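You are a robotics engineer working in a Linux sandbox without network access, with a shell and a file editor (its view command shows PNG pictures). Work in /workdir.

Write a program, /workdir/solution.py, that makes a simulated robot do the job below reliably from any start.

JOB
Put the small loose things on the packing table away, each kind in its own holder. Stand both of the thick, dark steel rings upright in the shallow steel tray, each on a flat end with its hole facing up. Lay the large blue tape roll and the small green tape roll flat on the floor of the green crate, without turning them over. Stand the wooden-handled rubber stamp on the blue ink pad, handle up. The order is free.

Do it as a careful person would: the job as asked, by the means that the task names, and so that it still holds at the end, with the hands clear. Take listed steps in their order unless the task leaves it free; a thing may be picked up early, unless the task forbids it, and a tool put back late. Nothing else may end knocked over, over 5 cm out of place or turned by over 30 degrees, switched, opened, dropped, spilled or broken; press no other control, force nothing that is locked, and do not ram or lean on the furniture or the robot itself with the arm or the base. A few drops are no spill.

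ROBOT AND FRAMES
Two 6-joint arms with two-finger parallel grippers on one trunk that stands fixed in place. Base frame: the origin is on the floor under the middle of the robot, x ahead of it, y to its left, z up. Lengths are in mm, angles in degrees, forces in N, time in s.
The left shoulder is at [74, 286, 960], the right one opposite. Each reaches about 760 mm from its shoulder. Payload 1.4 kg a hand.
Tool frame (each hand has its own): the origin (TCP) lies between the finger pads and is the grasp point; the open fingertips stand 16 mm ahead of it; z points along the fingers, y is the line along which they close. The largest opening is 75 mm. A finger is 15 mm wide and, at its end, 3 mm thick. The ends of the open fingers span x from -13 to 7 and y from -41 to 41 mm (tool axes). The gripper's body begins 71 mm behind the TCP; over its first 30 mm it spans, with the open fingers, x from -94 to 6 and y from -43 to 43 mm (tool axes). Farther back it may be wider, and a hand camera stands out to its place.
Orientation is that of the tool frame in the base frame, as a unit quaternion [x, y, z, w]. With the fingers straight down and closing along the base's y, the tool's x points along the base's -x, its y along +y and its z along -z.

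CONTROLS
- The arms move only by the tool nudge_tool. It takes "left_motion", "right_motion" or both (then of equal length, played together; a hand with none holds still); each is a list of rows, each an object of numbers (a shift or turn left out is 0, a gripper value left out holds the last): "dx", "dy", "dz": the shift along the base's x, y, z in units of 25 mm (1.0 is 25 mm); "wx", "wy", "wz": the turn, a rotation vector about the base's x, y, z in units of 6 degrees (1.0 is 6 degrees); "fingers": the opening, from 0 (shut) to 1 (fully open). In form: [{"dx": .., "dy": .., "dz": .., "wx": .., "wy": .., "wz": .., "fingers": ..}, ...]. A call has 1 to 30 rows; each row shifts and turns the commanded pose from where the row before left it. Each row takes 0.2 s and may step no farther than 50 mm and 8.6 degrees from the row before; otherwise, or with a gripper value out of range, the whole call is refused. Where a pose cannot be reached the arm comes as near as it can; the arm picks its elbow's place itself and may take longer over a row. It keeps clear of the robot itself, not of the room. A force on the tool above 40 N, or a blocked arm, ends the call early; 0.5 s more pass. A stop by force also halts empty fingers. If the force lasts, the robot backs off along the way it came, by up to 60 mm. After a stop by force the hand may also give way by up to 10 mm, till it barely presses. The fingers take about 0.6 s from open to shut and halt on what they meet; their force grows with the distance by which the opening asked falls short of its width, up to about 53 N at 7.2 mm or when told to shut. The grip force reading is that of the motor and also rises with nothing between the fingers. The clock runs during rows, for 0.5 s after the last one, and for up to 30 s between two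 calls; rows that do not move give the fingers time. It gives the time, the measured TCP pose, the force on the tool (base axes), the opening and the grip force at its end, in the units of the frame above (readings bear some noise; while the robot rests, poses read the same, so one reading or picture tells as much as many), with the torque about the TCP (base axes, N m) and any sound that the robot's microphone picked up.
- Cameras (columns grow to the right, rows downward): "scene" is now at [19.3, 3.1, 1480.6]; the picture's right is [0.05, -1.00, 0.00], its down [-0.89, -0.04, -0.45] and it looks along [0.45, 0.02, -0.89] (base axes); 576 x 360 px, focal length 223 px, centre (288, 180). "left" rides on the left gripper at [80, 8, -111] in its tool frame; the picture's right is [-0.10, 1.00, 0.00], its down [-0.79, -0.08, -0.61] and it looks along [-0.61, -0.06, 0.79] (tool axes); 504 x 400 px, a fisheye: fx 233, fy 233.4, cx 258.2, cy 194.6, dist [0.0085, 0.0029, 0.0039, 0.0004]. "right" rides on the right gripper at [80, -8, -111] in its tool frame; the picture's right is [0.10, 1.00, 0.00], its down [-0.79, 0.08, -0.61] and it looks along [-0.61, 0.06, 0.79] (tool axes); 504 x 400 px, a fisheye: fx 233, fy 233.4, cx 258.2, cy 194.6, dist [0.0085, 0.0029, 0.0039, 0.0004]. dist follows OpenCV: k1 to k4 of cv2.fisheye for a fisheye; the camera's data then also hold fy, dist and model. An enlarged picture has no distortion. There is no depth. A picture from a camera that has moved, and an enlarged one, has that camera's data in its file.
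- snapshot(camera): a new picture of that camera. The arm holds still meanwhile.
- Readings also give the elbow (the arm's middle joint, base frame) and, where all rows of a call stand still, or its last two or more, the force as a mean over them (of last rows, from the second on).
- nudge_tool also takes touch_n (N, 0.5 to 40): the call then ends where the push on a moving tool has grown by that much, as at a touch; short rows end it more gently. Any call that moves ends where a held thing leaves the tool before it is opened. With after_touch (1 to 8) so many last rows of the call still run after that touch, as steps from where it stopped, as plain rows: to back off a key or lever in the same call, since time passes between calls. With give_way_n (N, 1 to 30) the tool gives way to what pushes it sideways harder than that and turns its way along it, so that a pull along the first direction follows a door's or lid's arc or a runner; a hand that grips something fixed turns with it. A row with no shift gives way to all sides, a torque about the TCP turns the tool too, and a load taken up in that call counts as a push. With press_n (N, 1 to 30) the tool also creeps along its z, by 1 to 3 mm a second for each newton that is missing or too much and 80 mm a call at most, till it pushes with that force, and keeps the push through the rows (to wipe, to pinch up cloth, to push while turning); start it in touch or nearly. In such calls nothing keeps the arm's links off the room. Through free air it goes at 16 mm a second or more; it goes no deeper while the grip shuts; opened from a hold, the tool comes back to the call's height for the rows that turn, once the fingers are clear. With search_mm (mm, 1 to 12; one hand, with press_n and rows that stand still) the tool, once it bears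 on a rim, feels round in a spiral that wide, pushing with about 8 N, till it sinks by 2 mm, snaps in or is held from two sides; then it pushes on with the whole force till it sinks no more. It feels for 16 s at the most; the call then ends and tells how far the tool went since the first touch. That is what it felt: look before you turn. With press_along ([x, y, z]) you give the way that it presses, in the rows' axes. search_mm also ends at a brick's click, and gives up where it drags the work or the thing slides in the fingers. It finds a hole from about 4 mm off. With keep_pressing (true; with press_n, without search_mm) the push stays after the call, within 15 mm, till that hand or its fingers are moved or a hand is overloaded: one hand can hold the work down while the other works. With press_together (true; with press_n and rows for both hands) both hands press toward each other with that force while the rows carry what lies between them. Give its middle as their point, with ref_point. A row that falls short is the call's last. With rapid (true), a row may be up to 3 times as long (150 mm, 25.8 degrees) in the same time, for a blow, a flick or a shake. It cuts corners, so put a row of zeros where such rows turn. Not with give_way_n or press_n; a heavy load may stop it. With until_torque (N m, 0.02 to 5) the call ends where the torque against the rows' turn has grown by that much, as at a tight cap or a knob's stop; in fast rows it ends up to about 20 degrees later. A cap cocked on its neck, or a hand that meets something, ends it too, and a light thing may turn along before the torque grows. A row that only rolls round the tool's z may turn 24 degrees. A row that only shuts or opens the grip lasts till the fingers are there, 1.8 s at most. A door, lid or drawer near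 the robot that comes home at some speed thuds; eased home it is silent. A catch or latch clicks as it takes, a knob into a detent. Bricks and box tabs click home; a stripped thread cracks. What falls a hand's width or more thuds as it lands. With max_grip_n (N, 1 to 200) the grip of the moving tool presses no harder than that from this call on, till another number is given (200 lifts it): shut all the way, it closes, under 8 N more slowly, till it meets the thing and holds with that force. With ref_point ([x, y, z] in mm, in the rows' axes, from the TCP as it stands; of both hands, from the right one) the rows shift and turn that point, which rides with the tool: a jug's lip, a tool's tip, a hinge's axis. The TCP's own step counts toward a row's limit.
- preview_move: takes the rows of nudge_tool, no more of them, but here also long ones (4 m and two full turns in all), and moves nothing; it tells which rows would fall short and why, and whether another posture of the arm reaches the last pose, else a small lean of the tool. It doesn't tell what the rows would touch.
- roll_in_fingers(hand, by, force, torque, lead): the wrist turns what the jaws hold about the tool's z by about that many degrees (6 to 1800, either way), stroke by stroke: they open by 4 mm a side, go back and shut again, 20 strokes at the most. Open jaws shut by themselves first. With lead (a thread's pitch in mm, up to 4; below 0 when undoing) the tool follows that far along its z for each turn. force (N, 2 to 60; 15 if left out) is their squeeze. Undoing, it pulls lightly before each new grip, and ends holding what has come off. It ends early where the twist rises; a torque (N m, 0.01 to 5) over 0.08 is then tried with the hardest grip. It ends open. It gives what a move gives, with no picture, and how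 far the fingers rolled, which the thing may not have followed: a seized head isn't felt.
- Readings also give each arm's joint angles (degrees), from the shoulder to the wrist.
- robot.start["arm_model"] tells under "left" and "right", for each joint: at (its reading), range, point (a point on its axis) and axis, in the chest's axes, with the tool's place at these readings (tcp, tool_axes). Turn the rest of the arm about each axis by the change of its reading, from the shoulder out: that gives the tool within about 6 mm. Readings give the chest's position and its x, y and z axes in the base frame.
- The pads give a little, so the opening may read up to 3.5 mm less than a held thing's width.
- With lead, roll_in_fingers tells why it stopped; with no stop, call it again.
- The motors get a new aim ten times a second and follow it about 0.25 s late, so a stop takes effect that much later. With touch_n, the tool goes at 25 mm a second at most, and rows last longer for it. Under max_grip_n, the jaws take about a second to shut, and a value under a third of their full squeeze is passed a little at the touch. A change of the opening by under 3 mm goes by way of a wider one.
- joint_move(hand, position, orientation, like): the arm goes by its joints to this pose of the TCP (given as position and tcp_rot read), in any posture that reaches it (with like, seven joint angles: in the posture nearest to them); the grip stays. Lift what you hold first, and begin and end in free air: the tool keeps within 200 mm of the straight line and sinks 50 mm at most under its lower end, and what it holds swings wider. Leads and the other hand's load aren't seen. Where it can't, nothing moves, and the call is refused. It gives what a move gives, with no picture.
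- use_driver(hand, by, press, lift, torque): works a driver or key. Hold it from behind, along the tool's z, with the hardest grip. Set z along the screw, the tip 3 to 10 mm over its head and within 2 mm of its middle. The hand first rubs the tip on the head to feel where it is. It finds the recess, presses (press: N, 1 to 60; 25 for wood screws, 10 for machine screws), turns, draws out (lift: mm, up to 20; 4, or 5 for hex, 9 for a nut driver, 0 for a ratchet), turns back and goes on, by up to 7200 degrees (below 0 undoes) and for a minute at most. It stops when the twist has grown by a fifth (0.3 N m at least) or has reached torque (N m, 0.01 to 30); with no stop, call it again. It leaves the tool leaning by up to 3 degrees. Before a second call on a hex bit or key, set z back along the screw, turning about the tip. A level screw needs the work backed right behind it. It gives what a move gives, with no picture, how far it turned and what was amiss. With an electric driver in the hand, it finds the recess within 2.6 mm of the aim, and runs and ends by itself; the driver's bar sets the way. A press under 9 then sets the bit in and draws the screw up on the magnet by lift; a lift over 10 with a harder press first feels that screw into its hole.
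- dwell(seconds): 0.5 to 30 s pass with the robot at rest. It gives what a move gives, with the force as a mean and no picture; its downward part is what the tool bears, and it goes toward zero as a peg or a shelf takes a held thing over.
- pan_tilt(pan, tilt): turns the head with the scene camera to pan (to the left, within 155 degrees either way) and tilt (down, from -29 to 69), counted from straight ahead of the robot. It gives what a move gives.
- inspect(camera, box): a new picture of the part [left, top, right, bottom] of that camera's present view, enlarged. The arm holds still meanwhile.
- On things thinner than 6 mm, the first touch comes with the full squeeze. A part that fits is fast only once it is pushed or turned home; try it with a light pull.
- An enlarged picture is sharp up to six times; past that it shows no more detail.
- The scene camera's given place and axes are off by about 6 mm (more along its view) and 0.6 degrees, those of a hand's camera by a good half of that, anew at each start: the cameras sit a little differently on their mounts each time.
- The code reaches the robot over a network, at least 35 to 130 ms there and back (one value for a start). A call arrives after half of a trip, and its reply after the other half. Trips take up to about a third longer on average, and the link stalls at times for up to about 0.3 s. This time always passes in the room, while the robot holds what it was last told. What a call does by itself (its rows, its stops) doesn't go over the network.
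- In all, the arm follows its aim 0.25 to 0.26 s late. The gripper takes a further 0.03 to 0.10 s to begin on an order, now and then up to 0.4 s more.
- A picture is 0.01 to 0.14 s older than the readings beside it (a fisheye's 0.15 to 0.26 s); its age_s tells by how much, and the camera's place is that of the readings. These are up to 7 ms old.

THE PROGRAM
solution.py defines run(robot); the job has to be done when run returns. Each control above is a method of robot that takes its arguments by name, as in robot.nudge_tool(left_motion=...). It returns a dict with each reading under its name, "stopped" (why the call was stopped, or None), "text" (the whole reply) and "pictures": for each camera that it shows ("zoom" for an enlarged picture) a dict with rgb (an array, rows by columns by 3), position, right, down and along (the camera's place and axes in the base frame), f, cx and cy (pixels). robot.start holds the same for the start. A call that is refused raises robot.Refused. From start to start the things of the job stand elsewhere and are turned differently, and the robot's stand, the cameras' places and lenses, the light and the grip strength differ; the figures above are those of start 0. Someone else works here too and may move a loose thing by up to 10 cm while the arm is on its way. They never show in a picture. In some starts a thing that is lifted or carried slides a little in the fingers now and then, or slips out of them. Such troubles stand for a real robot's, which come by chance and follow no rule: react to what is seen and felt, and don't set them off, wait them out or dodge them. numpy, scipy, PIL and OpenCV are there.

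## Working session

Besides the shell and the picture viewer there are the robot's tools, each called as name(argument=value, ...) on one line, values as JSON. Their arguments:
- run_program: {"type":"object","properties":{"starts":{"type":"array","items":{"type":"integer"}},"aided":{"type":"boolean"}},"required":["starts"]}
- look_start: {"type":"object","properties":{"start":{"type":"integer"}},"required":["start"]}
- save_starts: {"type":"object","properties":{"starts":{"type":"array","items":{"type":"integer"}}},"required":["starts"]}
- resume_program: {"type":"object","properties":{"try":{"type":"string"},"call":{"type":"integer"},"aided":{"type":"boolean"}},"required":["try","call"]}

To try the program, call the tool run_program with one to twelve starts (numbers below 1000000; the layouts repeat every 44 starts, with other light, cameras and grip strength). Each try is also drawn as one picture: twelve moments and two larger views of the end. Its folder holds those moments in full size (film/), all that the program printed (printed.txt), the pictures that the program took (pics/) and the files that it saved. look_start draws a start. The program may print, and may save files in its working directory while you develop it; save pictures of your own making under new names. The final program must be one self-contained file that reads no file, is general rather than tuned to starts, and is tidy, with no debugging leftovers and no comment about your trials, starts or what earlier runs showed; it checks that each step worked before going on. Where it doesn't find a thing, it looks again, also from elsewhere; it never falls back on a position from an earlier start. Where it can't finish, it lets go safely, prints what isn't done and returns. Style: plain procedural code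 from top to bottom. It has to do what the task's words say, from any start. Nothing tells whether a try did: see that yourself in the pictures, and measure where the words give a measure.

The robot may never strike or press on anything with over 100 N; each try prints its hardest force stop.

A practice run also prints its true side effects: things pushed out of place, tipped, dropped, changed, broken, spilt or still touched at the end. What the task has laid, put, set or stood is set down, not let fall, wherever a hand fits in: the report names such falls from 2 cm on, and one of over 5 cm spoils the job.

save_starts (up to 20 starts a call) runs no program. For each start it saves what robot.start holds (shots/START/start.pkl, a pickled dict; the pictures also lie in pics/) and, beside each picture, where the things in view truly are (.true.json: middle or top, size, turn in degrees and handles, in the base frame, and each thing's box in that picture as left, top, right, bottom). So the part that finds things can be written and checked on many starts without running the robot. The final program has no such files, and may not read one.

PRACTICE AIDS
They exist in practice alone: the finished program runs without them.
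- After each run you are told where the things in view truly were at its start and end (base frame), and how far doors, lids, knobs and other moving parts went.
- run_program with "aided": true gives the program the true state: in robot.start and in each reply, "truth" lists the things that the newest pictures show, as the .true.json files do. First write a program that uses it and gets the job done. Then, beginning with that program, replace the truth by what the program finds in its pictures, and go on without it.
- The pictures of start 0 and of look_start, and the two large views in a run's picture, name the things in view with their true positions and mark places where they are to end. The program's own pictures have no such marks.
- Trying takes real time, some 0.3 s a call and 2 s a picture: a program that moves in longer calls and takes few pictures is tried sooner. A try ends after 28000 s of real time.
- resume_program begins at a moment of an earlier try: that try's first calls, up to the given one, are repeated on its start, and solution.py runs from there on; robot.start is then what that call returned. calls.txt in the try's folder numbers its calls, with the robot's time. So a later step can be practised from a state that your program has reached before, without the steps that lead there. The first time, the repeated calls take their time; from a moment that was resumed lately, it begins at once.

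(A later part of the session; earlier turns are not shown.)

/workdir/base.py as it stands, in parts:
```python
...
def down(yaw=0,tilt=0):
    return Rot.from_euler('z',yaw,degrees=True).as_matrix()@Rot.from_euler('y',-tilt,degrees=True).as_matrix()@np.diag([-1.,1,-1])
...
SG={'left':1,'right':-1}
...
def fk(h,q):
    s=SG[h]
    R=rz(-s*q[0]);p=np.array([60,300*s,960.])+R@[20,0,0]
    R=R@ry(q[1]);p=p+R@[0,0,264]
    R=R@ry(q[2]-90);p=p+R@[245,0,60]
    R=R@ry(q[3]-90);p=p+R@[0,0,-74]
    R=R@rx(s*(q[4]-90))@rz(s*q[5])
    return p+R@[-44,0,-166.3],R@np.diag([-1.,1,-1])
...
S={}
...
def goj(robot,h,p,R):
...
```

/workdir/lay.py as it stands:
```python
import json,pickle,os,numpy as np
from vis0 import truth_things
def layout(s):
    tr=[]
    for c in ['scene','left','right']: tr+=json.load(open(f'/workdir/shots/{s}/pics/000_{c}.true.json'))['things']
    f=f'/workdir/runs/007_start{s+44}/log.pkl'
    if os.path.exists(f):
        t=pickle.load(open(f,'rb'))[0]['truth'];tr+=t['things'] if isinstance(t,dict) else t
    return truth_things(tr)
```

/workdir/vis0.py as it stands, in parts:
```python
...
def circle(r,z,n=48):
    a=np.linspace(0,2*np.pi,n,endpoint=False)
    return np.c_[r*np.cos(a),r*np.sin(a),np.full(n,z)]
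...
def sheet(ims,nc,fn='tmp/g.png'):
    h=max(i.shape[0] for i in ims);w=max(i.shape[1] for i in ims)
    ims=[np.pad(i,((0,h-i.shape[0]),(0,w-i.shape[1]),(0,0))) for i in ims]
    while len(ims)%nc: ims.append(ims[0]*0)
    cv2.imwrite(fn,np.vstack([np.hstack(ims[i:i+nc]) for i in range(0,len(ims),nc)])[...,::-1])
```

```bash
cd /workdir && cat vis0.py && cat plan2.py
```

```text
import numpy as np, cv2, pickle
from scipy.spatial.transform import Rotation as Rot
from base import rz,rx,ry,fk,ik,SG,IDX,pose
TABLE=750.
BLUE,GREEN,WOOD,LIGHT=range(4)
def unit(v): return v/np.linalg.norm(v,axis=-1,keepdims=True)
def make_view(pic):
    rgb=pic['rgb'].astype(np.float32)
    r,g,b=cv2.split(cv2.GaussianBlur(rgb,(0,0),0.7))
    lum=(r+g+b)/3
    maps=np.stack([(b-r)/45,(g-r)/25,(r-b)/30,np.log(lum+8)/0.25])
    R=Rot.from_matrix(np.array([pic['right'],pic['down'],pic['along']]).T).as_matrix()
    return dict(rgb=rgb,maps=maps,p=np.array(pic['position'],float),R=R,f=np.array([pic['f'],pic.get('fy',pic['f'])]),c=np.array([pic['cx'],pic['cy']])-0.5,dist=pic.get('dist'))
def pix(v,q):
    if v['dist'] is None: return v['c']+v['f']*q[...,:2]/np.maximum(q[...,2:],1e-3)
    r=np.hypot(q[...,0],q[...,1])+1e-9;t=np.arctan2(r,q[...,2]);k=v['dist'];t2=t*t
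    return v['c']+v['f']*q[...,:2]*(t*(1+t2*(k[0]+t2*(k[1]+t2*(k[2]+t2*k[3]))))/r)[...,None]
def project(v,P): return pix(v,(P-v['p'])@v['R'])
def circle(r,z,n=48):
    a=np.linspace(0,2*np.pi,n,endpoint=False)
    return np.c_[r*np.cos(a),r*np.sin(a),np.full(n,z)]
def slab(l,w,r,z):
    c=circle(r,z,16)@rz(11.25).T
    return c+np.sign(c)*[l/2-r,w/2-r,0]
def outline(P,eye):
    z=unit(P.mean(0)-eye);x=unit(np.cross([0.6,0.8,0.01],z));y=np.cross(z,x)
    d=P-eye;uv=np.c_[d@x,d@y]/np.maximum(d@z,1)[:,None]
    return P[cv2.convexHull((1000*uv).astype(np.float32),returnPoints=False)[:,0]]
def along(P,n):
    P=np.vstack([P,P[:1]]);s=np.r_[0,np.cumsum(np.linalg.norm(np.diff(P,axis=0),axis=1))]
    t=(np.arange(n)+.5)/n*s[-1]
    f=lambda t:np.stack([np.interp(t,s,P[:,i]) for i in range(3)],-1)
    return f(t),unit(f(t+.3)-f(t-.3))
def box_hit(eye,P,lo,hi):
    d=P-eye;d=np.where(abs(d)<1e-6,1e-6,d);a=(np.array(lo)-eye)/d;b=(np.array(hi)-eye)/d
    t0=np.minimum(a,b).max(-1);t1=np.maximum(a,b).min(-1)
    return (t0<t1)&(t1>0)&(t0<1)
def near_ray(eye,P,c,r):
    return np.linalg.norm(np.cross(unit(P-eye),c-eye),axis=-1)<r
RINGS={'bush':(24,30,14,LIGHT),'blue':(56,25,41,BLUE),'green':(31,19,20.5,GREEN)}
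D=dict(bh=21,b0=4,kr=15.5,kz=62,sl=60,sw=30,cl=299,cw=204,c0=120,c1=129,fl=286,fw=191,f0=1,il=266,iw=170,iz=128,pl=101,pw=63,pz=14,tl=200,tw=130,tfl=192,tfw=122,tfz=4,trl=197,trw=127,trz=25,t0=1,bushr=24,bushm=14,bushh=30,bluer=56,bluem=41,blueh=25,greenr=31,greenm=20.5,greenh=19)
def edges(kind,eye):
    out=[]
    def add(P,n,ch,sign,keep=None):
        A,T=along(outline(P,eye),n);k=np.ones(n,bool) if keep is None else keep(A)
        out.append((A[k],sign*T[k],np.full(k.sum(),ch)))
    if kind in RINGS:
        ch=RINGS[kind][3];r,h,m=D[kind+'r'],D[kind+'h'],D[kind+'m']
        body=np.vstack([circle(r,0),circle(r,h)])
        if kind=='bush':
            add(circle(m,h),32,ch,-1)
            add(circle(r,h),32,ch,1,lambda A:((eye-A)*A)[:,:2].sum(1)>0.1*r*eye[2])
            add(body,32,ch,-1,lambda A:A[:,2]<h-3)
        else:
            add(body,48,ch,1);add(circle(m,h),40,ch,-1)
    elif kind=='stamp':
        k=np.array([0,0,D['kz']]);z=unit(k-eye);x=unit(np.cross([.6,.8,.01],z));d=np.linalg.norm(k-eye);r=D['kr']
        ball=k-z*r*r/d+circle(r*np.sqrt(1-(r/d)**2),0)@np.array([x,np.cross(z,x),z])
        neck=lambda A:np.any([near_ray(eye,A,np.array([0,0,h]),10) for h in(25,33,42)],0)
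        add(ball,36,WOOD,1,lambda A:~neck(A)&~box_hit(eye,eye+3*(A-eye),[-33,-18,0],[33,18,23]))
        add(np.vstack([slab(D['sl'],D['sw'],3,D['b0']),slab(D['sl'],D['sw'],3,D['bh']-2),slab(D['sl']-4,D['sw']-4,3,D['bh'])]),48,WOOD,1,lambda A:~neck(A)&~near_ray(eye,A,k,19))
    elif kind=='pad':
        add(slab(D['pl'],D['pw'],1,D['pz']),48,BLUE,1,lambda A:(abs(A+(eye-A)*2.5/(eye[2]-14))[:,:2]<[53.5,34.5]).all(1))
    elif kind=='tray':
        add(np.vstack([slab(D['tl'],D['tw'],7,D['t0']),slab(D['tl'],D['tw'],7,25)]),72,LIGHT,-1)
        inrim=lambda A:(abs(A+(eye-A)*22/(eye[2]-3))[:,:2]<[97,62]).all(1)
        add(slab(D['tfl'],D['tfw'],5,D['tfz']),60,LIGHT,1,inrim)
        add(slab(D['trl'],D['trw'],6,D['trz']),60,LIGHT,1,lambda A:(abs(A-(eye-A)*22/(eye[2]-25))[:,:2]<[92,57]).all(1))
    elif kind=='crate':
        rim=np.vstack([slab(D['cl'],D['cw'],16,D['c0']),slab(D['cl']-2,D['cw']-2,16,D['c1'])])
        foot=np.vstack([slab(D['fl'],D['fw'],14,D['f0']),slab(D['fl'],D['fw'],14,8)])
        far=lambda A:eye+5*(A-eye)
        add(rim,110,GREEN,1,lambda A:~box_hit(eye,far(A),[-147,-100,0],[147,100,110]))
        add(foot,110,GREEN,1,lambda A:~box_hit(eye,far(A),[-152,-105,20],[152,105,132]))
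        if eye[2]>170: add(slab(D['il'],D['iw'],8,D['iz']),70,LIGHT,-1,lambda A:(abs(A-(eye-A)*15/(eye[2]-128))[:,:2]<[133,85]).all(1))
    return [np.concatenate(x) for x in zip(*out)]
def world_edges(t,eye):
    A,T,ch=edges(t['kind'],(eye-t['p'])@t['R'])
    return A@t['R'].T+t['p'],T@t['R'].T,ch
def sample(maps,ch,uv):
    n,h,w=maps.shape
    x=np.clip(uv[...,0],0,w-1).astype(np.float32);y=(np.clip(uv[...,1],0,h-1)+ch*h).astype(np.float32)
    return cv2.remap(maps.reshape(n*h,w),x.reshape(-1,x.shape[-1]),y.reshape(-1,x.shape[-1]),cv2.INTER_LINEAR).reshape(x.shape)
def normals(v,A,T):
    uv=project(v,A);d=unit(project(v,A+T)-uv)
    return uv,np.stack([-d[...,1],d[...,0]],-1)
def hand_mask(v,h,opening):
    m=np.zeros(v['rgb'].shape[:2],np.uint8)
    cam=np.array([80,8*SG[h],-111.]);s=SG[h]
    R=Rot.from_matrix(np.array([[-.1*s,1,0],[-.79,-.08*s,-.61],[-.61,-.06*s,.79]]).T).as_matrix()
    o=opening/2
    parts=[[[x,y*s,z] for x,y,z in[(7,o,16),(-13,o,16),(7,o+3,16),(9,o,-62),(9,o+27,-62),(9,o+27,-48),(-94,o,-56),(-94,o+27,-56)]] for s in(1,-1)]
    parts.append([[x,y,z] for x in(9,-94) for y in(-o-27,o+27) for z in(-60,-200)])
    for P in parts:
        P=np.array(P,float);P=(P[:,None,None]+(P[None,:,None]-P[:,None,None])*np.linspace(0,1,6)[:,None]).reshape(-1,3)
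        cv2.fillConvexPoly(m,cv2.convexHull(pix(v,(P-cam)@R).astype(np.int32)),1)
    m[v['rgb'].shape[0]*4//5:]=1
    yy,xx=np.indices(m.shape);m[np.hypot(xx-v['c'][0],yy-v['c'][1])>255]=1
    return cv2.dilate(m,np.ones((13,13),np.uint8))
def visible(v,things):
    out=[]
    for i,t in enumerate(things):
        A,T,ch=world_edges(t,v['p']);uv=project(v,A);h,w=v['rgb'].shape[:2]
        k=(uv>3).all(1)&(uv<[w-4,h-4]).all(1)
        if 'mask' in v: k[k]=v['mask'][uv[k,1].astype(int),uv[k,0].astype(int)]==0
        for o in things:
            if o is t: continue
            r={'crate':(150,102,130),'blue':(54,54,25),'green':(30,30,19),'bush':(23,23,30),'stamp':(25,17,78),'tray':(100,65,25)}.get(o['kind'])
            if r: k&=~box_hit((v['p']-o['p'])@o['R'],(A-o['p'])@o['R'],[-r[0],-r[1],0],r)
        out.append((A[k],T[k],ch[k],np.full(k.sum(),i)))
    return [np.concatenate(x) for x in zip(*out)]
def find_edges(v,A,T,ch,reach):
    uv,n=normals(v,A,T);s=np.arange(-reach-1,reach+1.01,.5)
    prof=sample(v['maps'],ch[:,None],uv[:,None]+s[:,None]*n[:,None])
    g=prof[:,4:]-prof[:,:-4];s=s[2:-2]
    i=np.clip((g*(1-.4*(s/reach)**2)).argmax(1),1,len(s)-2);k=np.arange(len(i))
    a,b,c=g[k,i-1],g[k,i],g[k,i+1]
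    return s[i]+.5*np.clip(.5*(a-c)/np.minimum(a-2*b+c,-1e-6),-1,1),b,uv,n
def register(v,things,sp=12,sr=5,rng=8):
    p0,R0=v['p'].copy(),v['R'].copy()
    A,T,ch,ix=visible(v,things)
    g=np.arange(-rng,rng+.1,1.)
    W=np.stack(np.meshgrid(g,g,np.arange(-rng,rng+.1,2.)),-1).reshape(-1,3)
    Rs=Rot.from_rotvec(np.radians(W)).as_matrix()
    uv,n=normals(v,A[::2],T[::2]);U=pix(v,((A[::2]-p0)@R0)@Rs)
    bl=np.stack([cv2.GaussianBlur(m,(0,0),1.5) for m in v['maps']])
    sc=np.clip(sample(bl,ch[::2],U+3*n)-sample(bl,ch[::2],U-3*n),-.3,1).mean(1)
    v['R']=R0@Rs[sc.argmax()]
    for reach in(9,9,7,5,4,3,2,2):
        A,T,ch,ix=visible(v,things)
        e,g,uv,n=find_edges(v,A,T,ch,reach)
        J=np.stack([((project(v,A+d)-uv)*n).sum(1) for d in list(-np.eye(3))+[-np.cross(a,A-v['p'])*np.pi/180 for a in np.eye(3)*.1]],1);J[:,3:]*=10
        x0=np.r_[v['p']-p0,np.degrees(Rot.from_matrix(v['R']@R0.T).as_rotvec())]
        Pi=np.diag(1/np.array([sp]*3+[sr]*3)**2.);x=np.zeros(6)
        for _ in range(4):
            w=np.clip(g/.6,0,1)**2/(1+((e-J@x)/(reach/3))**2)**2/4
            H=J.T@(w[:,None]*J)+Pi
            x=np.linalg.solve(H,J.T@(w*e)-Pi@x0)
        v['p']=v['p']+x[:3];v['R']=Rot.from_rotvec(np.radians(x[3:])).as_matrix()@v['R']
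    good=(g>.25)&(abs(e)<1)
    return good,ix,np.linalg.inv(H)
NAMES={'steel bush':'bush','masking tape':'blue','insulating tape':'green','rubber stamp':'stamp','ink pad':'pad','steel tray':'tray','bright green crate':'crate'}
def truth_things(tr):
    out=[]
    for t in (tr['things'] if isinstance(tr,dict) else tr):
        k=NAMES[t['name']]
        if k=='pad' and 'top' not in t: continue
        p=np.r_[t.get('top',t.get('centre'))[:2],TABLE]
        if not any(o['kind']==k and np.linalg.norm(o['p']-p)<5 for o in out): out.append(dict(kind=k,p=p,R=rz(t['yaw'])))
    return out
def draw(v,things,s=2):
    im=cv2.resize((255*(v['rgb']/255)**.7).astype(np.uint8),None,fx=s,fy=s,interpolation=cv2.INTER_CUBIC)
    A,T,ch,ix=visible(v,things);e,g,uv,n=find_edges(v,A,T,ch,2)
    for u,ee,gg in zip(uv,e,g): cv2.circle(im,tuple(int(x) for x in (u+.5)*s),1,(255,255,0) if gg>.25 and abs(ee)<1 else (255,0,0),-1)
    return im
def sheet(ims,nc,fn='tmp/g.png'):
    h=max(i.shape[0] for i in ims);w=max(i.shape[1] for i in ims)
    ims=[np.pad(i,((0,h-i.shape[0]),(0,w-i.shape[1]),(0,0))) for i in ims]
    while len(ims)%nc: ims.append(ims[0]*0)
    cv2.imwrite(fn,np.vstack([np.hstack(ims[i:i+nc]) for i in range(0,len(ims),nc)])[...,::-1])
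from plan0 import *
import sys
def handpts(h,o):
    P=[]
    for s in(1,-1):
        for z,x0,t in[(14,-7,3),(0,-20,8),(-19,-35,15),(-38,-50,22),(-56,-94,26),(-70,-94,26)]:
            P+=[[x,s*(o/2+t),z,0] for x in np.linspace(x0,7,2+(z<-30)+2*(z<-50))]
    P+=[[x,y,z,0] for x in(-94,-69,-44,-19,6) for y in(-43,43) for z in(-72,-92)]
    P+=[[-44,0,z,30] for z in np.arange(-105,-200,-15)]+[[-85,0,-105,16]]
    P+=[[x,0,-128,7] for x in range(-10,80,12)]+[[90,9*SG[h],-124,16]]
    return np.array(P,float)
rng=np.random.default_rng(0)
def solve(c,r,hh,offs,o,maxlean,need=8):
    best=(1e9,)
    for h in SG:
      H=handpts(h,o);a=np.degrees(np.arctan2(c['p'][1]-300*SG[h],c['p'][0]-60))
      for off in offs:
        lo=np.array([-(132-r-5),-(84-r-5),0,-180,-35,-maxlean]);hi=np.array([132-r-5,84-r-5,120,180,50,maxlean])
        G=rng.uniform(lo,hi,(6000,6))
        for it in range(14):
            ln=np.radians(G[:,5]);drop=G[:,2]+r*abs(np.sin(ln))-hh/2*(1-np.cos(ln))
            C=np.c_[G[:,:2],9+hh/2+drop]@c['R'].T+c['p']
            R0=Rot.from_euler('ZX',np.c_[G[:,3]+a,G[:,5]],degrees=True)
            R=(R0*Rot.from_euler('Y',-G[:,4],degrees=True)).as_matrix()*[-1,1,-1]
            p=C-R[:,:,1]*off+R0.as_matrix()[:,:,2]*(18-hh/2)
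            q,sl,jm=ikv(h,p,R)
            P=p[:,None]+H[:,:3]@R.transpose(0,2,1)
            cl=(np.minimum(sd_crate((P-c['p'])@c['R']),np.where(H[:,2]<-50,P[...,2]-759,99))-H[:,3]).min(1)
            cost=drop+10*(np.maximum(0,need-cl)+np.maximum(0,4-sl)+np.maximum(0,3-jm))
            i=np.argsort(cost)[:100]
            if cost[i[0]]<best[0]: best=(round(cost[i[0]]),h[0],off,G[i[0]].astype(int).tolist())
            G=np.clip(np.repeat(G[i],10,0)+rng.normal(size=(1000,6))*(hi-lo)*.06*.8**it,lo,hi)
    return best
if __name__=='__main__':
  for s in eval(sys.argv[1]):
    c=[t for t in layout(s) if t['kind']=='crate'][0]
    print(s,c['p'][:2],'blue',solve(c,56,25,(47,-47),34,40),'green',solve(c,31,19,(0,),72,45),'gwall',solve(c,31,19,(24,-24),26,45),flush=True)
```

View /workdir/start0/pics/000_scene.png

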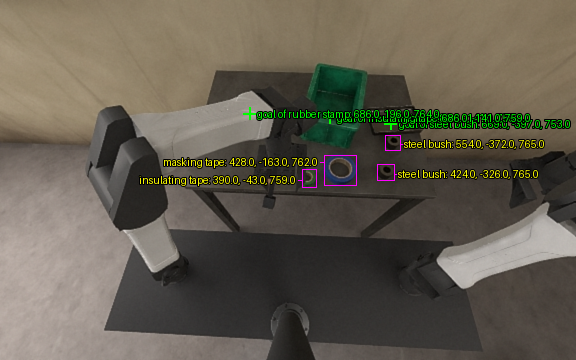

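```bash
cd /workdir && cat solution.py | tail -40; python3 -c "
from lay import *
np.set_printoptions(precision=0,suppress=True)
for s in range(40):
    print(s,' '.join(f\"{t['kind'][:2]}({t['p'][0]:.0f},{t['p'][1]:.0f}\"+(f\",{np.degrees(np.arctan2(t['R'][1,0],t['R'][0,0]))%180:.0f})\" if t['kind'] in('crate','tray','pad','stamp') else ')') for t in sorted(layout(s),key=lambda t:t['kind'])))
"
```

```text
    if q1 is None: print('unreachable',p);return None
    q0=np.array(S['r'][h+'_joint angles'])[IDX]
    for n in range(1,90):
        P=[fk(h,q0+(q1-q0)*i/n) for i in range(n+1)];P[0]=pose(h)
        rw=[mkrow(*P[i],*P[i+1]) for i in range(n)]
        if all(np.linalg.norm([r['dx'],r['dy'],r['dz']])<1.6 and np.linalg.norm([r['wx'],r['wy'],r['wz']])<1.3 for r in rw):break
    for i in range(0,n,28):
        r=robot.nudge_tool(**{h+'_motion':rw[i:i+28]+[{}]});S['r']=r
    rep(h,p,R,r)
    return r
def run(robot):
    S['r']=robot.start
    rng=np.random.default_rng(1);LOG=[]
    for h in SG:
        goj(robot,h,np.array([200,560*SG[h],1000]),down(60*SG[h],15))
    for h in SG:
        p,R=np.array([200,560*SG[h],1000.]),down(60*SG[h],15)
        S['r']=robot.joint_move(hand=h,position=list(p),orientation=list(map(float,Rot.from_matrix(R).as_quat())))
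        qc=ik(h,p,R)
        for i in range(36):
            while 1:
                if i%4==0:
                    a=rng.uniform(-15,30)*SG[h];tilt=rng.uniform(10,55);r=rng.uniform(300,690)
                    q=ik(h,np.array([60,300*SG[h],rng.uniform(960,1000)])+rz(a)@[r,0,0],down(a+rng.uniform(-30,30),tilt))
                else: q=qc+rng.normal(size=6)*[4,2,1][i%4-1]
                if q is not None and q[2]>25 and abs(q[3])<84 and fk(h,q)[0][2]>935: break
            n=int(max(3,np.abs(q-qc).max()/2.5,np.linalg.norm(fk(h,q)[0]-fk(h,qc)[0])/22))+1
            s=np.linspace(0,1,n+1)
            if i%8<4: s=np.sin(s*np.pi/2)
            P=[fk(h,qc+(q-qc)*t) for t in s]
            rw=[mkrow(*P[k],*P[k+1]) for k in range(n)]
            q0=np.array(S['r'][h+'_joint angles'])[IDX]
            for k in range(0,n,30):
                r=robot.nudge_tool(**{h+'_motion':rw[k:k+30]});S['r']=r
                if r['stopped']: print(r['stopped'])
            q1=np.array(r[h+'_joint angles'])[IDX]
            r=robot.dwell(seconds=1.5);S['r']=r
            LOG.append((h,i,qc,q,q0,q1,np.array(r[h+'_joint angles'])[IDX],r[h+'_contact_force']));qc=q
        goj(robot,h,np.array([200,560*SG[h],1000]),down(60*SG[h],15))
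    pickle.dump(LOG,open('log.pkl','wb'))
0 bl(428,-163) bu(554,-372) bu(424,-326) cr(686,-141,168) gr(390,-43) pa(686,196,65) st(386,107,27) tr(669,-397,96)
1 bl(393,-176) bu(404,-412) bu(382,-316) cr(670,-95,173) gr(393,-28) pa(675,210,73) st(466,45,72) tr(608,-397,4)
2 bl(361,-88) bu(406,-426) bu(327,-303) cr(570,-170,90) gr(462,51) pa(571,179,2) st(316,150,57) tr(552,-399,1)
3 bl(400,-181) bu(392,-386) bu(474,-391) cr(615,-148,82) gr(427,54) pa(543,163,48) st(394,147,132) tr(633,-416,16)
4 bl(450,-18) bu(508,-336) bu(557,-178) cr(753,-117,2) gr(423,151) pa(779,187,34) st(566,168,33) tr(695,-373,78)
5 bl(390,-8) bu(351,-396) bu(356,-168) cr(657,21,57) gr(296,144) pa(564,350,164) st(293,370,167) tr(563,-312,165)
6 bl(380,-31) bu(420,-372) bu(317,-194) cr(649,-12,161) gr(364,93) pa(609,242,100) st(427,260,5) tr(657,-285,19)
7 bl(358,-82) bu(357,-347) bu(329,-210) cr(592,-62,104) gr(405,76) pa(466,264,3) st(356,153,147) tr(529,-362,84)
8 bl(372,-43) bu(354,-375) bu(429,-255) cr(716,48,175) gr(478,119) pa(612,303,141) st(356,129,46) tr(658,-315,21)
9 bl(398,-121) bu(419,-415) bu(401,-278) cr(620,-93,90) gr(420,94) pa(732,216,112) st(387,278,54) tr(645,-363,87)
10 bl(350,-81) bu(346,-386) bu(386,-225) cr(654,-46,155) gr(335,53) pa(518,249,100) st(351,203,29) tr(549,-359,46)
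11 bl(348,20) bu(330,-207) bu(435,-100) cr(616,71,174) gr(364,152) pa(562,332,176) st(391,243,67) tr(639,-218,35)
12 bl(344,33) bu(352,-138) bu(449,-41) cr(602,53,92) gr(342,180) pa(634,299,178) st(492,305,122) tr(539,-251,103)
13 bl(358,18) bu(320,-310) bu(317,-174) cr(643,-7,142) gr(373,226) pa(575,270,132) st(425,320,114) tr(609,-315,117)
14 bl(488,-76) bu(463,-341) bu(457,-224) cr(777,-107,2) gr(558,131) pa(764,200,140) st(549,312,170) tr(707,-376,107)
15 bl(335,-28) bu(377,-389) bu(392,-226) cr(736,3,99) gr(348,125) pa(607,318,130) st(340,229,66) tr(619,-404,123)
16 bl(392,46) bu(477,-257) bu(348,-159) cr(679,-41,0) gr(538,162) pa(700,297,18) st(468,275,150) tr(693,-338,69)
17 bl(372,-185) bu(326,-405) bu(332,-293) cr(698,-156,17) gr(332,-16) pa(518,224,170) st(381,129,64) tr(522,-391,174)
18 bl(451,6) bu(475,-326) bu(415,-135) cr(631,50,90) gr(477,262) pa(587,314,67) st(446,399,30) tr(625,-273,77)
19 bl(376,-55) bu(455,-425) bu(467,-175) cr(641,-50,90) gr(392,102) st(447,227,83)
20 bl(489,28) bu(505,-340) bu(374,-197) cr(726,-132,175) gr(377,20) pa(787,260,135) st(478,266,87) tr(717,-373,94)
21 bl(426,-50) bu(404,-346) bu(341,-155) cr(616,-50,90) gr(406,174) pa(590,183,33) st(390,320,149) tr(644,-392,149)
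22 bl(284,-182) bu(298,-387) bu(309,-307) cr(588,-154,105) gr(289,10) pa(575,125,45) st(292,192,97) tr(487,-431,167)
23 bl(372,67) bu(365,-263) bu(347,-94) cr(570,82,90) gr(357,220) pa(597,350,107) st(408,314,141) tr(635,-246,37)
24 bl(334,114) bu(445,-128) bu(323,-119) cr(594,53,1) gr(335,256) pa(641,315,19) st(307,418,104) tr(601,-180,98)
25 bl(406,69) bu(380,-310) bu(392,-93) cr(694,53,0) gr(444,222) pa(669,366,2) st(383,347,61)
26 bl(431,-97) bu(460,-388) bu(349,-288) cr(682,3,169) gr(352,46) pa(537,332,148) st(434,143,27) tr(609,-266,178)
27 bl(314,-150) bu(295,-380) bu(329,-297) cr(655,-66,69) gr(352,-6) pa(465,299,8) st(303,191,66) tr(452,-373,95)
28 bl(368,41) bu(371,-323) bu(363,-159) cr(570,69,90) gr(392,208) st(397,293,95) tr(552,-239,116)
29 bl(352,-140) bu(338,-393) bu(326,-299) cr(595,-176,174) gr(282,-18) pa(534,224,28) st(334,138,149) tr(480,-372,0)
30 bl(396,5) bu(503,-350) bu(374,-98) cr(727,-46,178) gr(409,162) pa(652,236,115) st(431,364,139) tr(691,-332,17)
31 bl(352,28) bu(376,-403) bu(366,-120) cr(622,-15,174) gr(280,163) pa(606,279,39) st(350,266,86) tr(527,-269,106)
32 bl(314,-111) bu(299,-347) bu(360,-246) cr(625,-139,158) gr(289,35) pa(638,133,43) st(427,151,126) tr(458,-399,174)
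33 bl(513,-21) bu(534,-211) bu(397,-174) cr(756,-36,7) gr(527,166) pa(668,240,103) st(456,253,116) tr(718,-292,105)
34 bl(312,-62) bu(323,-270) bu(441,-123) cr(597,22,95) gr(370,96) pa(429,254,158) st(285,218,122) tr(517,-259,168)
35 bl(416,-111) bu(401,-420) bu(400,-303) cr(667,-216,11) gr(368,55) st(471,42,151) tr(580,-428,0)
36 bl(391,85) bu(325,-150) bu(413,-151) cr(612,67,84) gr(360,208) pa(496,296,93) st(396,319,35) tr(566,-264,107)
37 bl(340,-81) bu(334,-339) bu(337,-253) cr(570,-86,90) gr(338,46) pa(481,158,75) st(373,286,80) tr(576,-376,40)
38 bl(366,7) bu(334,-221) bu(319,-109) cr(675,5,24) gr(358,122) pa(479,229,176) st(339,222,105) tr(530,-251,0)
39 bl(385,-50) bu(452,-259) bu(373,-156) cr(575,-50,90) gr(388,93) st(368,221,21) tr(525,-438,173)
```

```bash
cd /workdir && cat > t4.py <<'EOF'
from base import *
import matplotlib; matplotlib.use('Agg')
import matplotlib.pyplot as plt
fig,ax=plt.subplots(4,6,figsize=(20,11))
k=0
for s in (2,49):
    L=pickle.load(open(f'runs/010_start{s}/log.pkl','rb'))
    for h in SG:
        E=[l for l in L if l[0]==h]
        i=np.array([l[1] for l in E]);qp,qc,q0,q1,q2=[np.array([l[j] for l in E]) for j in range(2,7)]
        for j in range(6):
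            a=ax[k,j];x=np.clip((qc-q0)[:,j],-6,6);y=(q2-qc)[:,j]
            a.scatter(x,y,c=np.where(i%8<4,'r','b'),s=np.where(i%4==0,50,12));a.plot([-2,2],[2,-2],'k:');a.grid();a.set_title(f'{s} {h} j{j} creep{abs(q2-q1)[:,j].max():.1f}');a.set_ylim(-2,2)
        k+=1
plt.tight_layout();plt.savefig('tmp/g.png',dpi=70)
EOF
python3 t4.py
```

```text
Traceback (most recent call last):
  File "/workdir/t4.py", line 2, in <module>
    import matplotlib; matplotlib.use('Agg')
    ^^^^^^^^^^^^^^^^^
ModuleNotFoundError: No module named 'matplotlib'
```

```bash
cd /workdir && cat > plot.py <<'EOF'
import numpy as np,cv2
def scat(x,y,col=None,title='',xl=None,yl=None,W=260,H=200):
    im=np.full((H,W,3),255,np.uint8)
    xl=xl or (min(x),max(x));yl=yl or (min(y),max(y))
    X=lambda v:int((v-xl[0])/(xl[1]-xl[0]+1e-9)*(W-20)+10);Y=lambda v:int(H-10-(v-yl[0])/(yl[1]-yl[0]+1e-9)*(H-20))
    cv2.line(im,(X(0),0),(X(0),H),(200,200,200));cv2.line(im,(0,Y(0)),(W,Y(0)),(200,200,200))
    for t in(-1,1): cv2.line(im,(0,Y(t)),(W,Y(t)),(230,230,230))
    for i,(a,b) in enumerate(zip(x,y)): cv2.circle(im,(X(a),Y(b)),2,(0,0,255) if col is None else col[i],-1)
    cv2.putText(im,title,(3,12),0,.4,(0,0,0));cv2.rectangle(im,(0,0),(W-1,H-1),(0,0,0));return im
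EOF
cat > t4.py <<'EOF'
from base import *
from plot import *
from vis0 import sheet
ims=[]
for s in (2,49):
    L=pickle.load(open(f'runs/010_start{s}/log.pkl','rb'))
    for h in SG:
        E=[l for l in L if l[0]==h]
        i=np.array([l[1] for l in E]);qp,qc,q0,q1,q2=[np.array([l[j] for l in E]) for j in range(2,7)]
        for j in range(6):
            x=np.clip((qc-q0)[:,j],-6,6);y=(q2-qc)[:,j]
            ims.append(scat(x,y,[(255,0,0) if k%8<4 else (0,0,255) for k in i],f'{s} {h} j{j} creep{abs(q2-q1)[:,j].max():.1f}',(-6,6),(-2,2),W=230))
sheet(ims,6)
EOF
python3 t4.py
```

```text
(no output)
```

View /workdir/tmp/g.png

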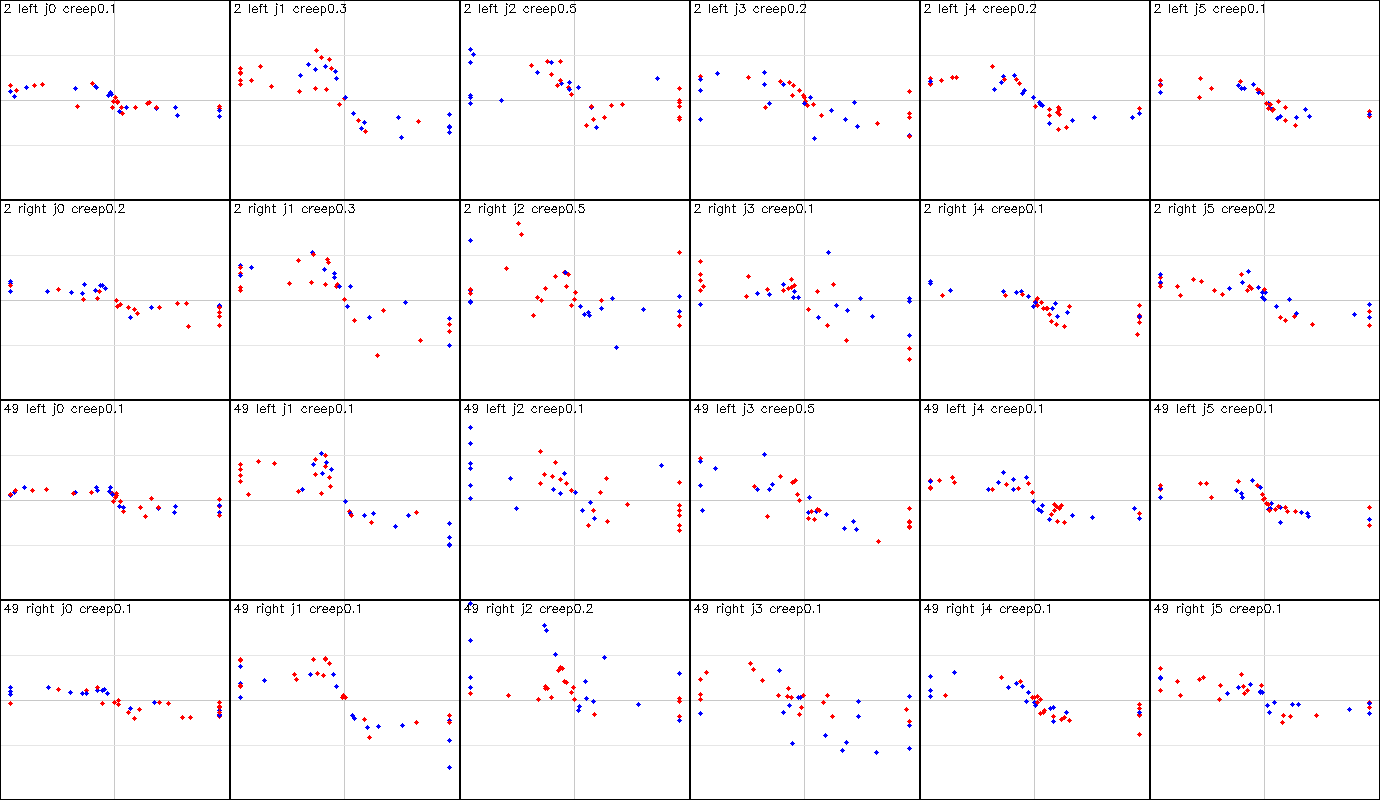

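```bash
cd /workdir && python3 -c "
import pickle,numpy as np
from vis0 import *
np.set_printoptions(precision=3,suppress=True)
L=pickle.load(open('runs/007_start44/log.pkl','rb'))
for l in L: print(l['tag'],{k:(v if k!='rgb' else v.shape) for k,v in l['pic'].items()})
ims=[]
for s in (3,5,8,12,17,22):
    st=pickle.load(open(f'shots/{s}/start.pkl','rb'))
    ims.append((255*(st['pictures']['right']['rgb']/255)**.7).astype(np.uint8))
print({k:(v if k!='rgb' else v.shape) for k,v in st['pictures']['right'].items()},st.keys())
sheet(ims,3)
"
```

```text
head {'position': array([  30.5,   -0. , 1492.1]), 'right': array([-0., -1.,  0.]), 'down': array([-0.81 ,  0.   , -0.587]), 'along': array([ 0.587, -0.   , -0.81 ]), 'f': 255.3, 'cx': 288.0, 'cy': 180.0, 'age_s': 0.122, 'rgb': (360, 576, 3)}
L {'position': array([  30.5,   -0. , 1492.1]), 'right': array([-0., -1.,  0.]), 'down': array([-0.81 ,  0.   , -0.587]), 'along': array([ 0.587, -0.   , -0.81 ]), 'f': 473.7, 'cx': 403.1, 'cy': 180.0, 'age_s': 0.1, 'rgb': (360, 576, 3)}
R {'position': array([  30.5,   -0. , 1492.1]), 'right': array([-0., -1.,  0.]), 'down': array([-0.81 ,  0.   , -0.587]), 'along': array([ 0.587, -0.   , -0.81 ]), 'f': 473.7, 'cx': 174.8, 'cy': 180.0, 'age_s': 0.11, 'rgb': (360, 576, 3)}
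{'position': array([ 201.7, -284.3, 1046.1]), 'right': array([-0.096,  0.995,  0.007]), 'down': array([0.783, 0.071, 0.618]), 'along': array([ 0.615,  0.065, -0.786]), 'f': 233.0, 'cx': 258.2, 'cy': 194.6, 'fy': 233.4, 'dist': array([0.009, 0.003, 0.004, 0.   ]), 'model': 'fisheye', 'age_s': 0.193, 'rgb': (400, 504, 3)} dict_keys(['stopped', 'text', 't', 'left_position', 'left_tcp_rot', 'left_contact_force', 'left_moment', 'left_opening', 'left_gripper_force', 'left_joint angles', 'left_elbow', 'right_position', 'right_tcp_rot', 'right_contact_force', 'right_moment', 'right_opening', 'right_gripper_force', 'right_joint angles', 'right_elbow', 'chest position', 'chest axes', 'head pan, tilt', 'pictures', 'arm_model'])
```

View /workdir/tmp/g.png

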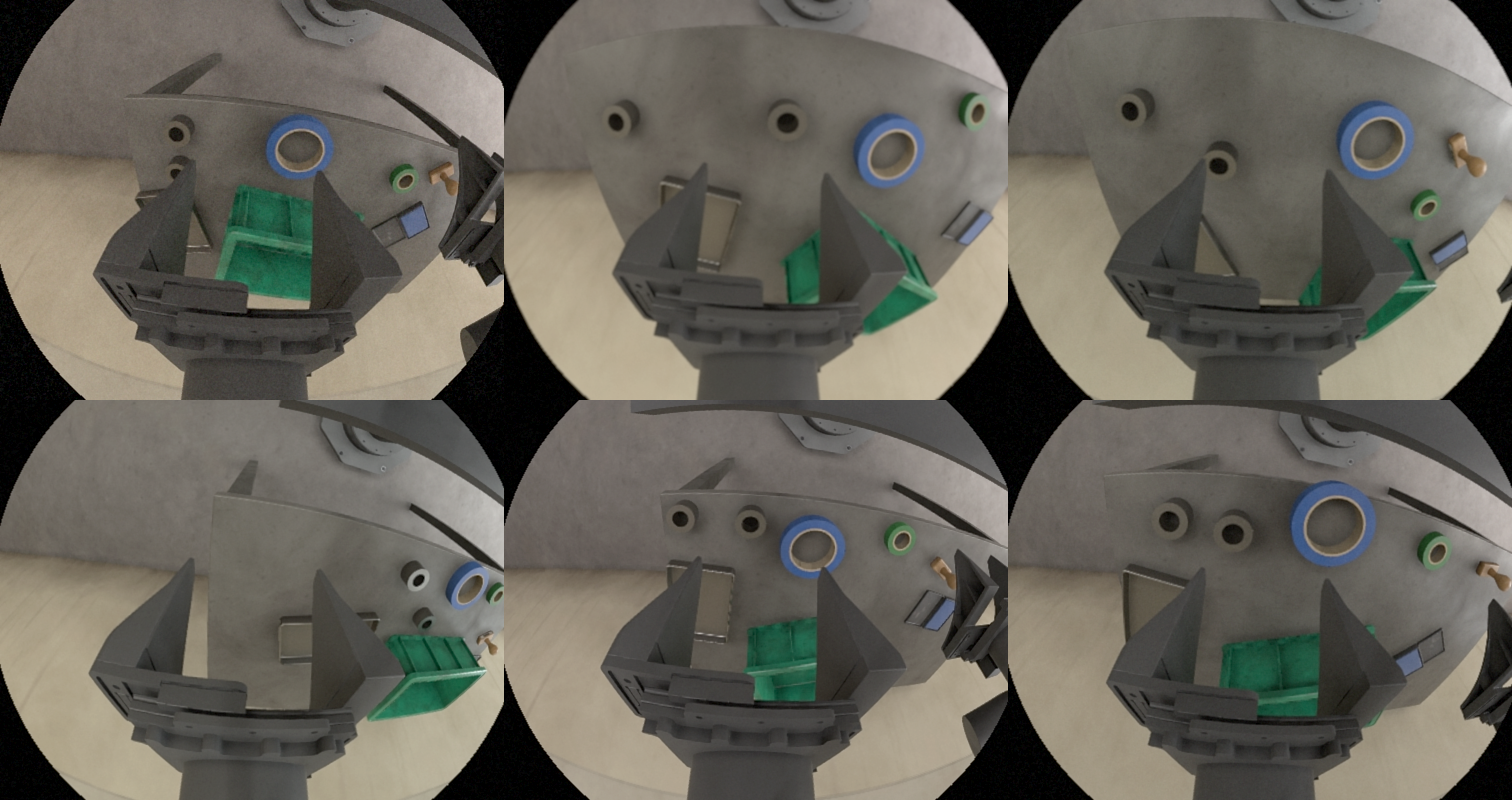

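```bash
cd /workdir && cp base.py solution.py && cat >> solution.py <<'EOF'
def run(robot):
    S['r']=robot.start;LOG=[]
    def keep(tag,r,cam):
        LOG.append(dict(tag=tag,pic=r['pictures'][cam],read={k:v for k,v in S['r'].items() if k not in('pictures','text','truth')},truth=r.get('truth')))
    for h in SG: keep('start'+h,robot.start,h)
    for h in sorted(SG,key=lambda h:-SG[h]*robot.start[h+'_position'][1]):
        goj(robot,h,*fk(h,np.array([0,-5,85,30,90,0.])))
        keep('fing'+h,robot.snapshot(camera=h),h)
        goj(robot,h,np.array([180,600*SG[h],1000.]),down(68*SG[h],10))
    S['r']=robot.pan_tilt(pan=0,tilt=54);f=robot.start['pictures']['scene']['f']
    for tag,u in(('L',-.85),('R',-.37)):
        keep(tag,robot.inspect(camera='scene',box=[288+f*u,180-.38*f,288+f*(u+1.216),180+.38*f]),'zoom')
    pickle.dump(LOG,open('log.pkl','wb'))
EOF
```

```text
(no output)
```

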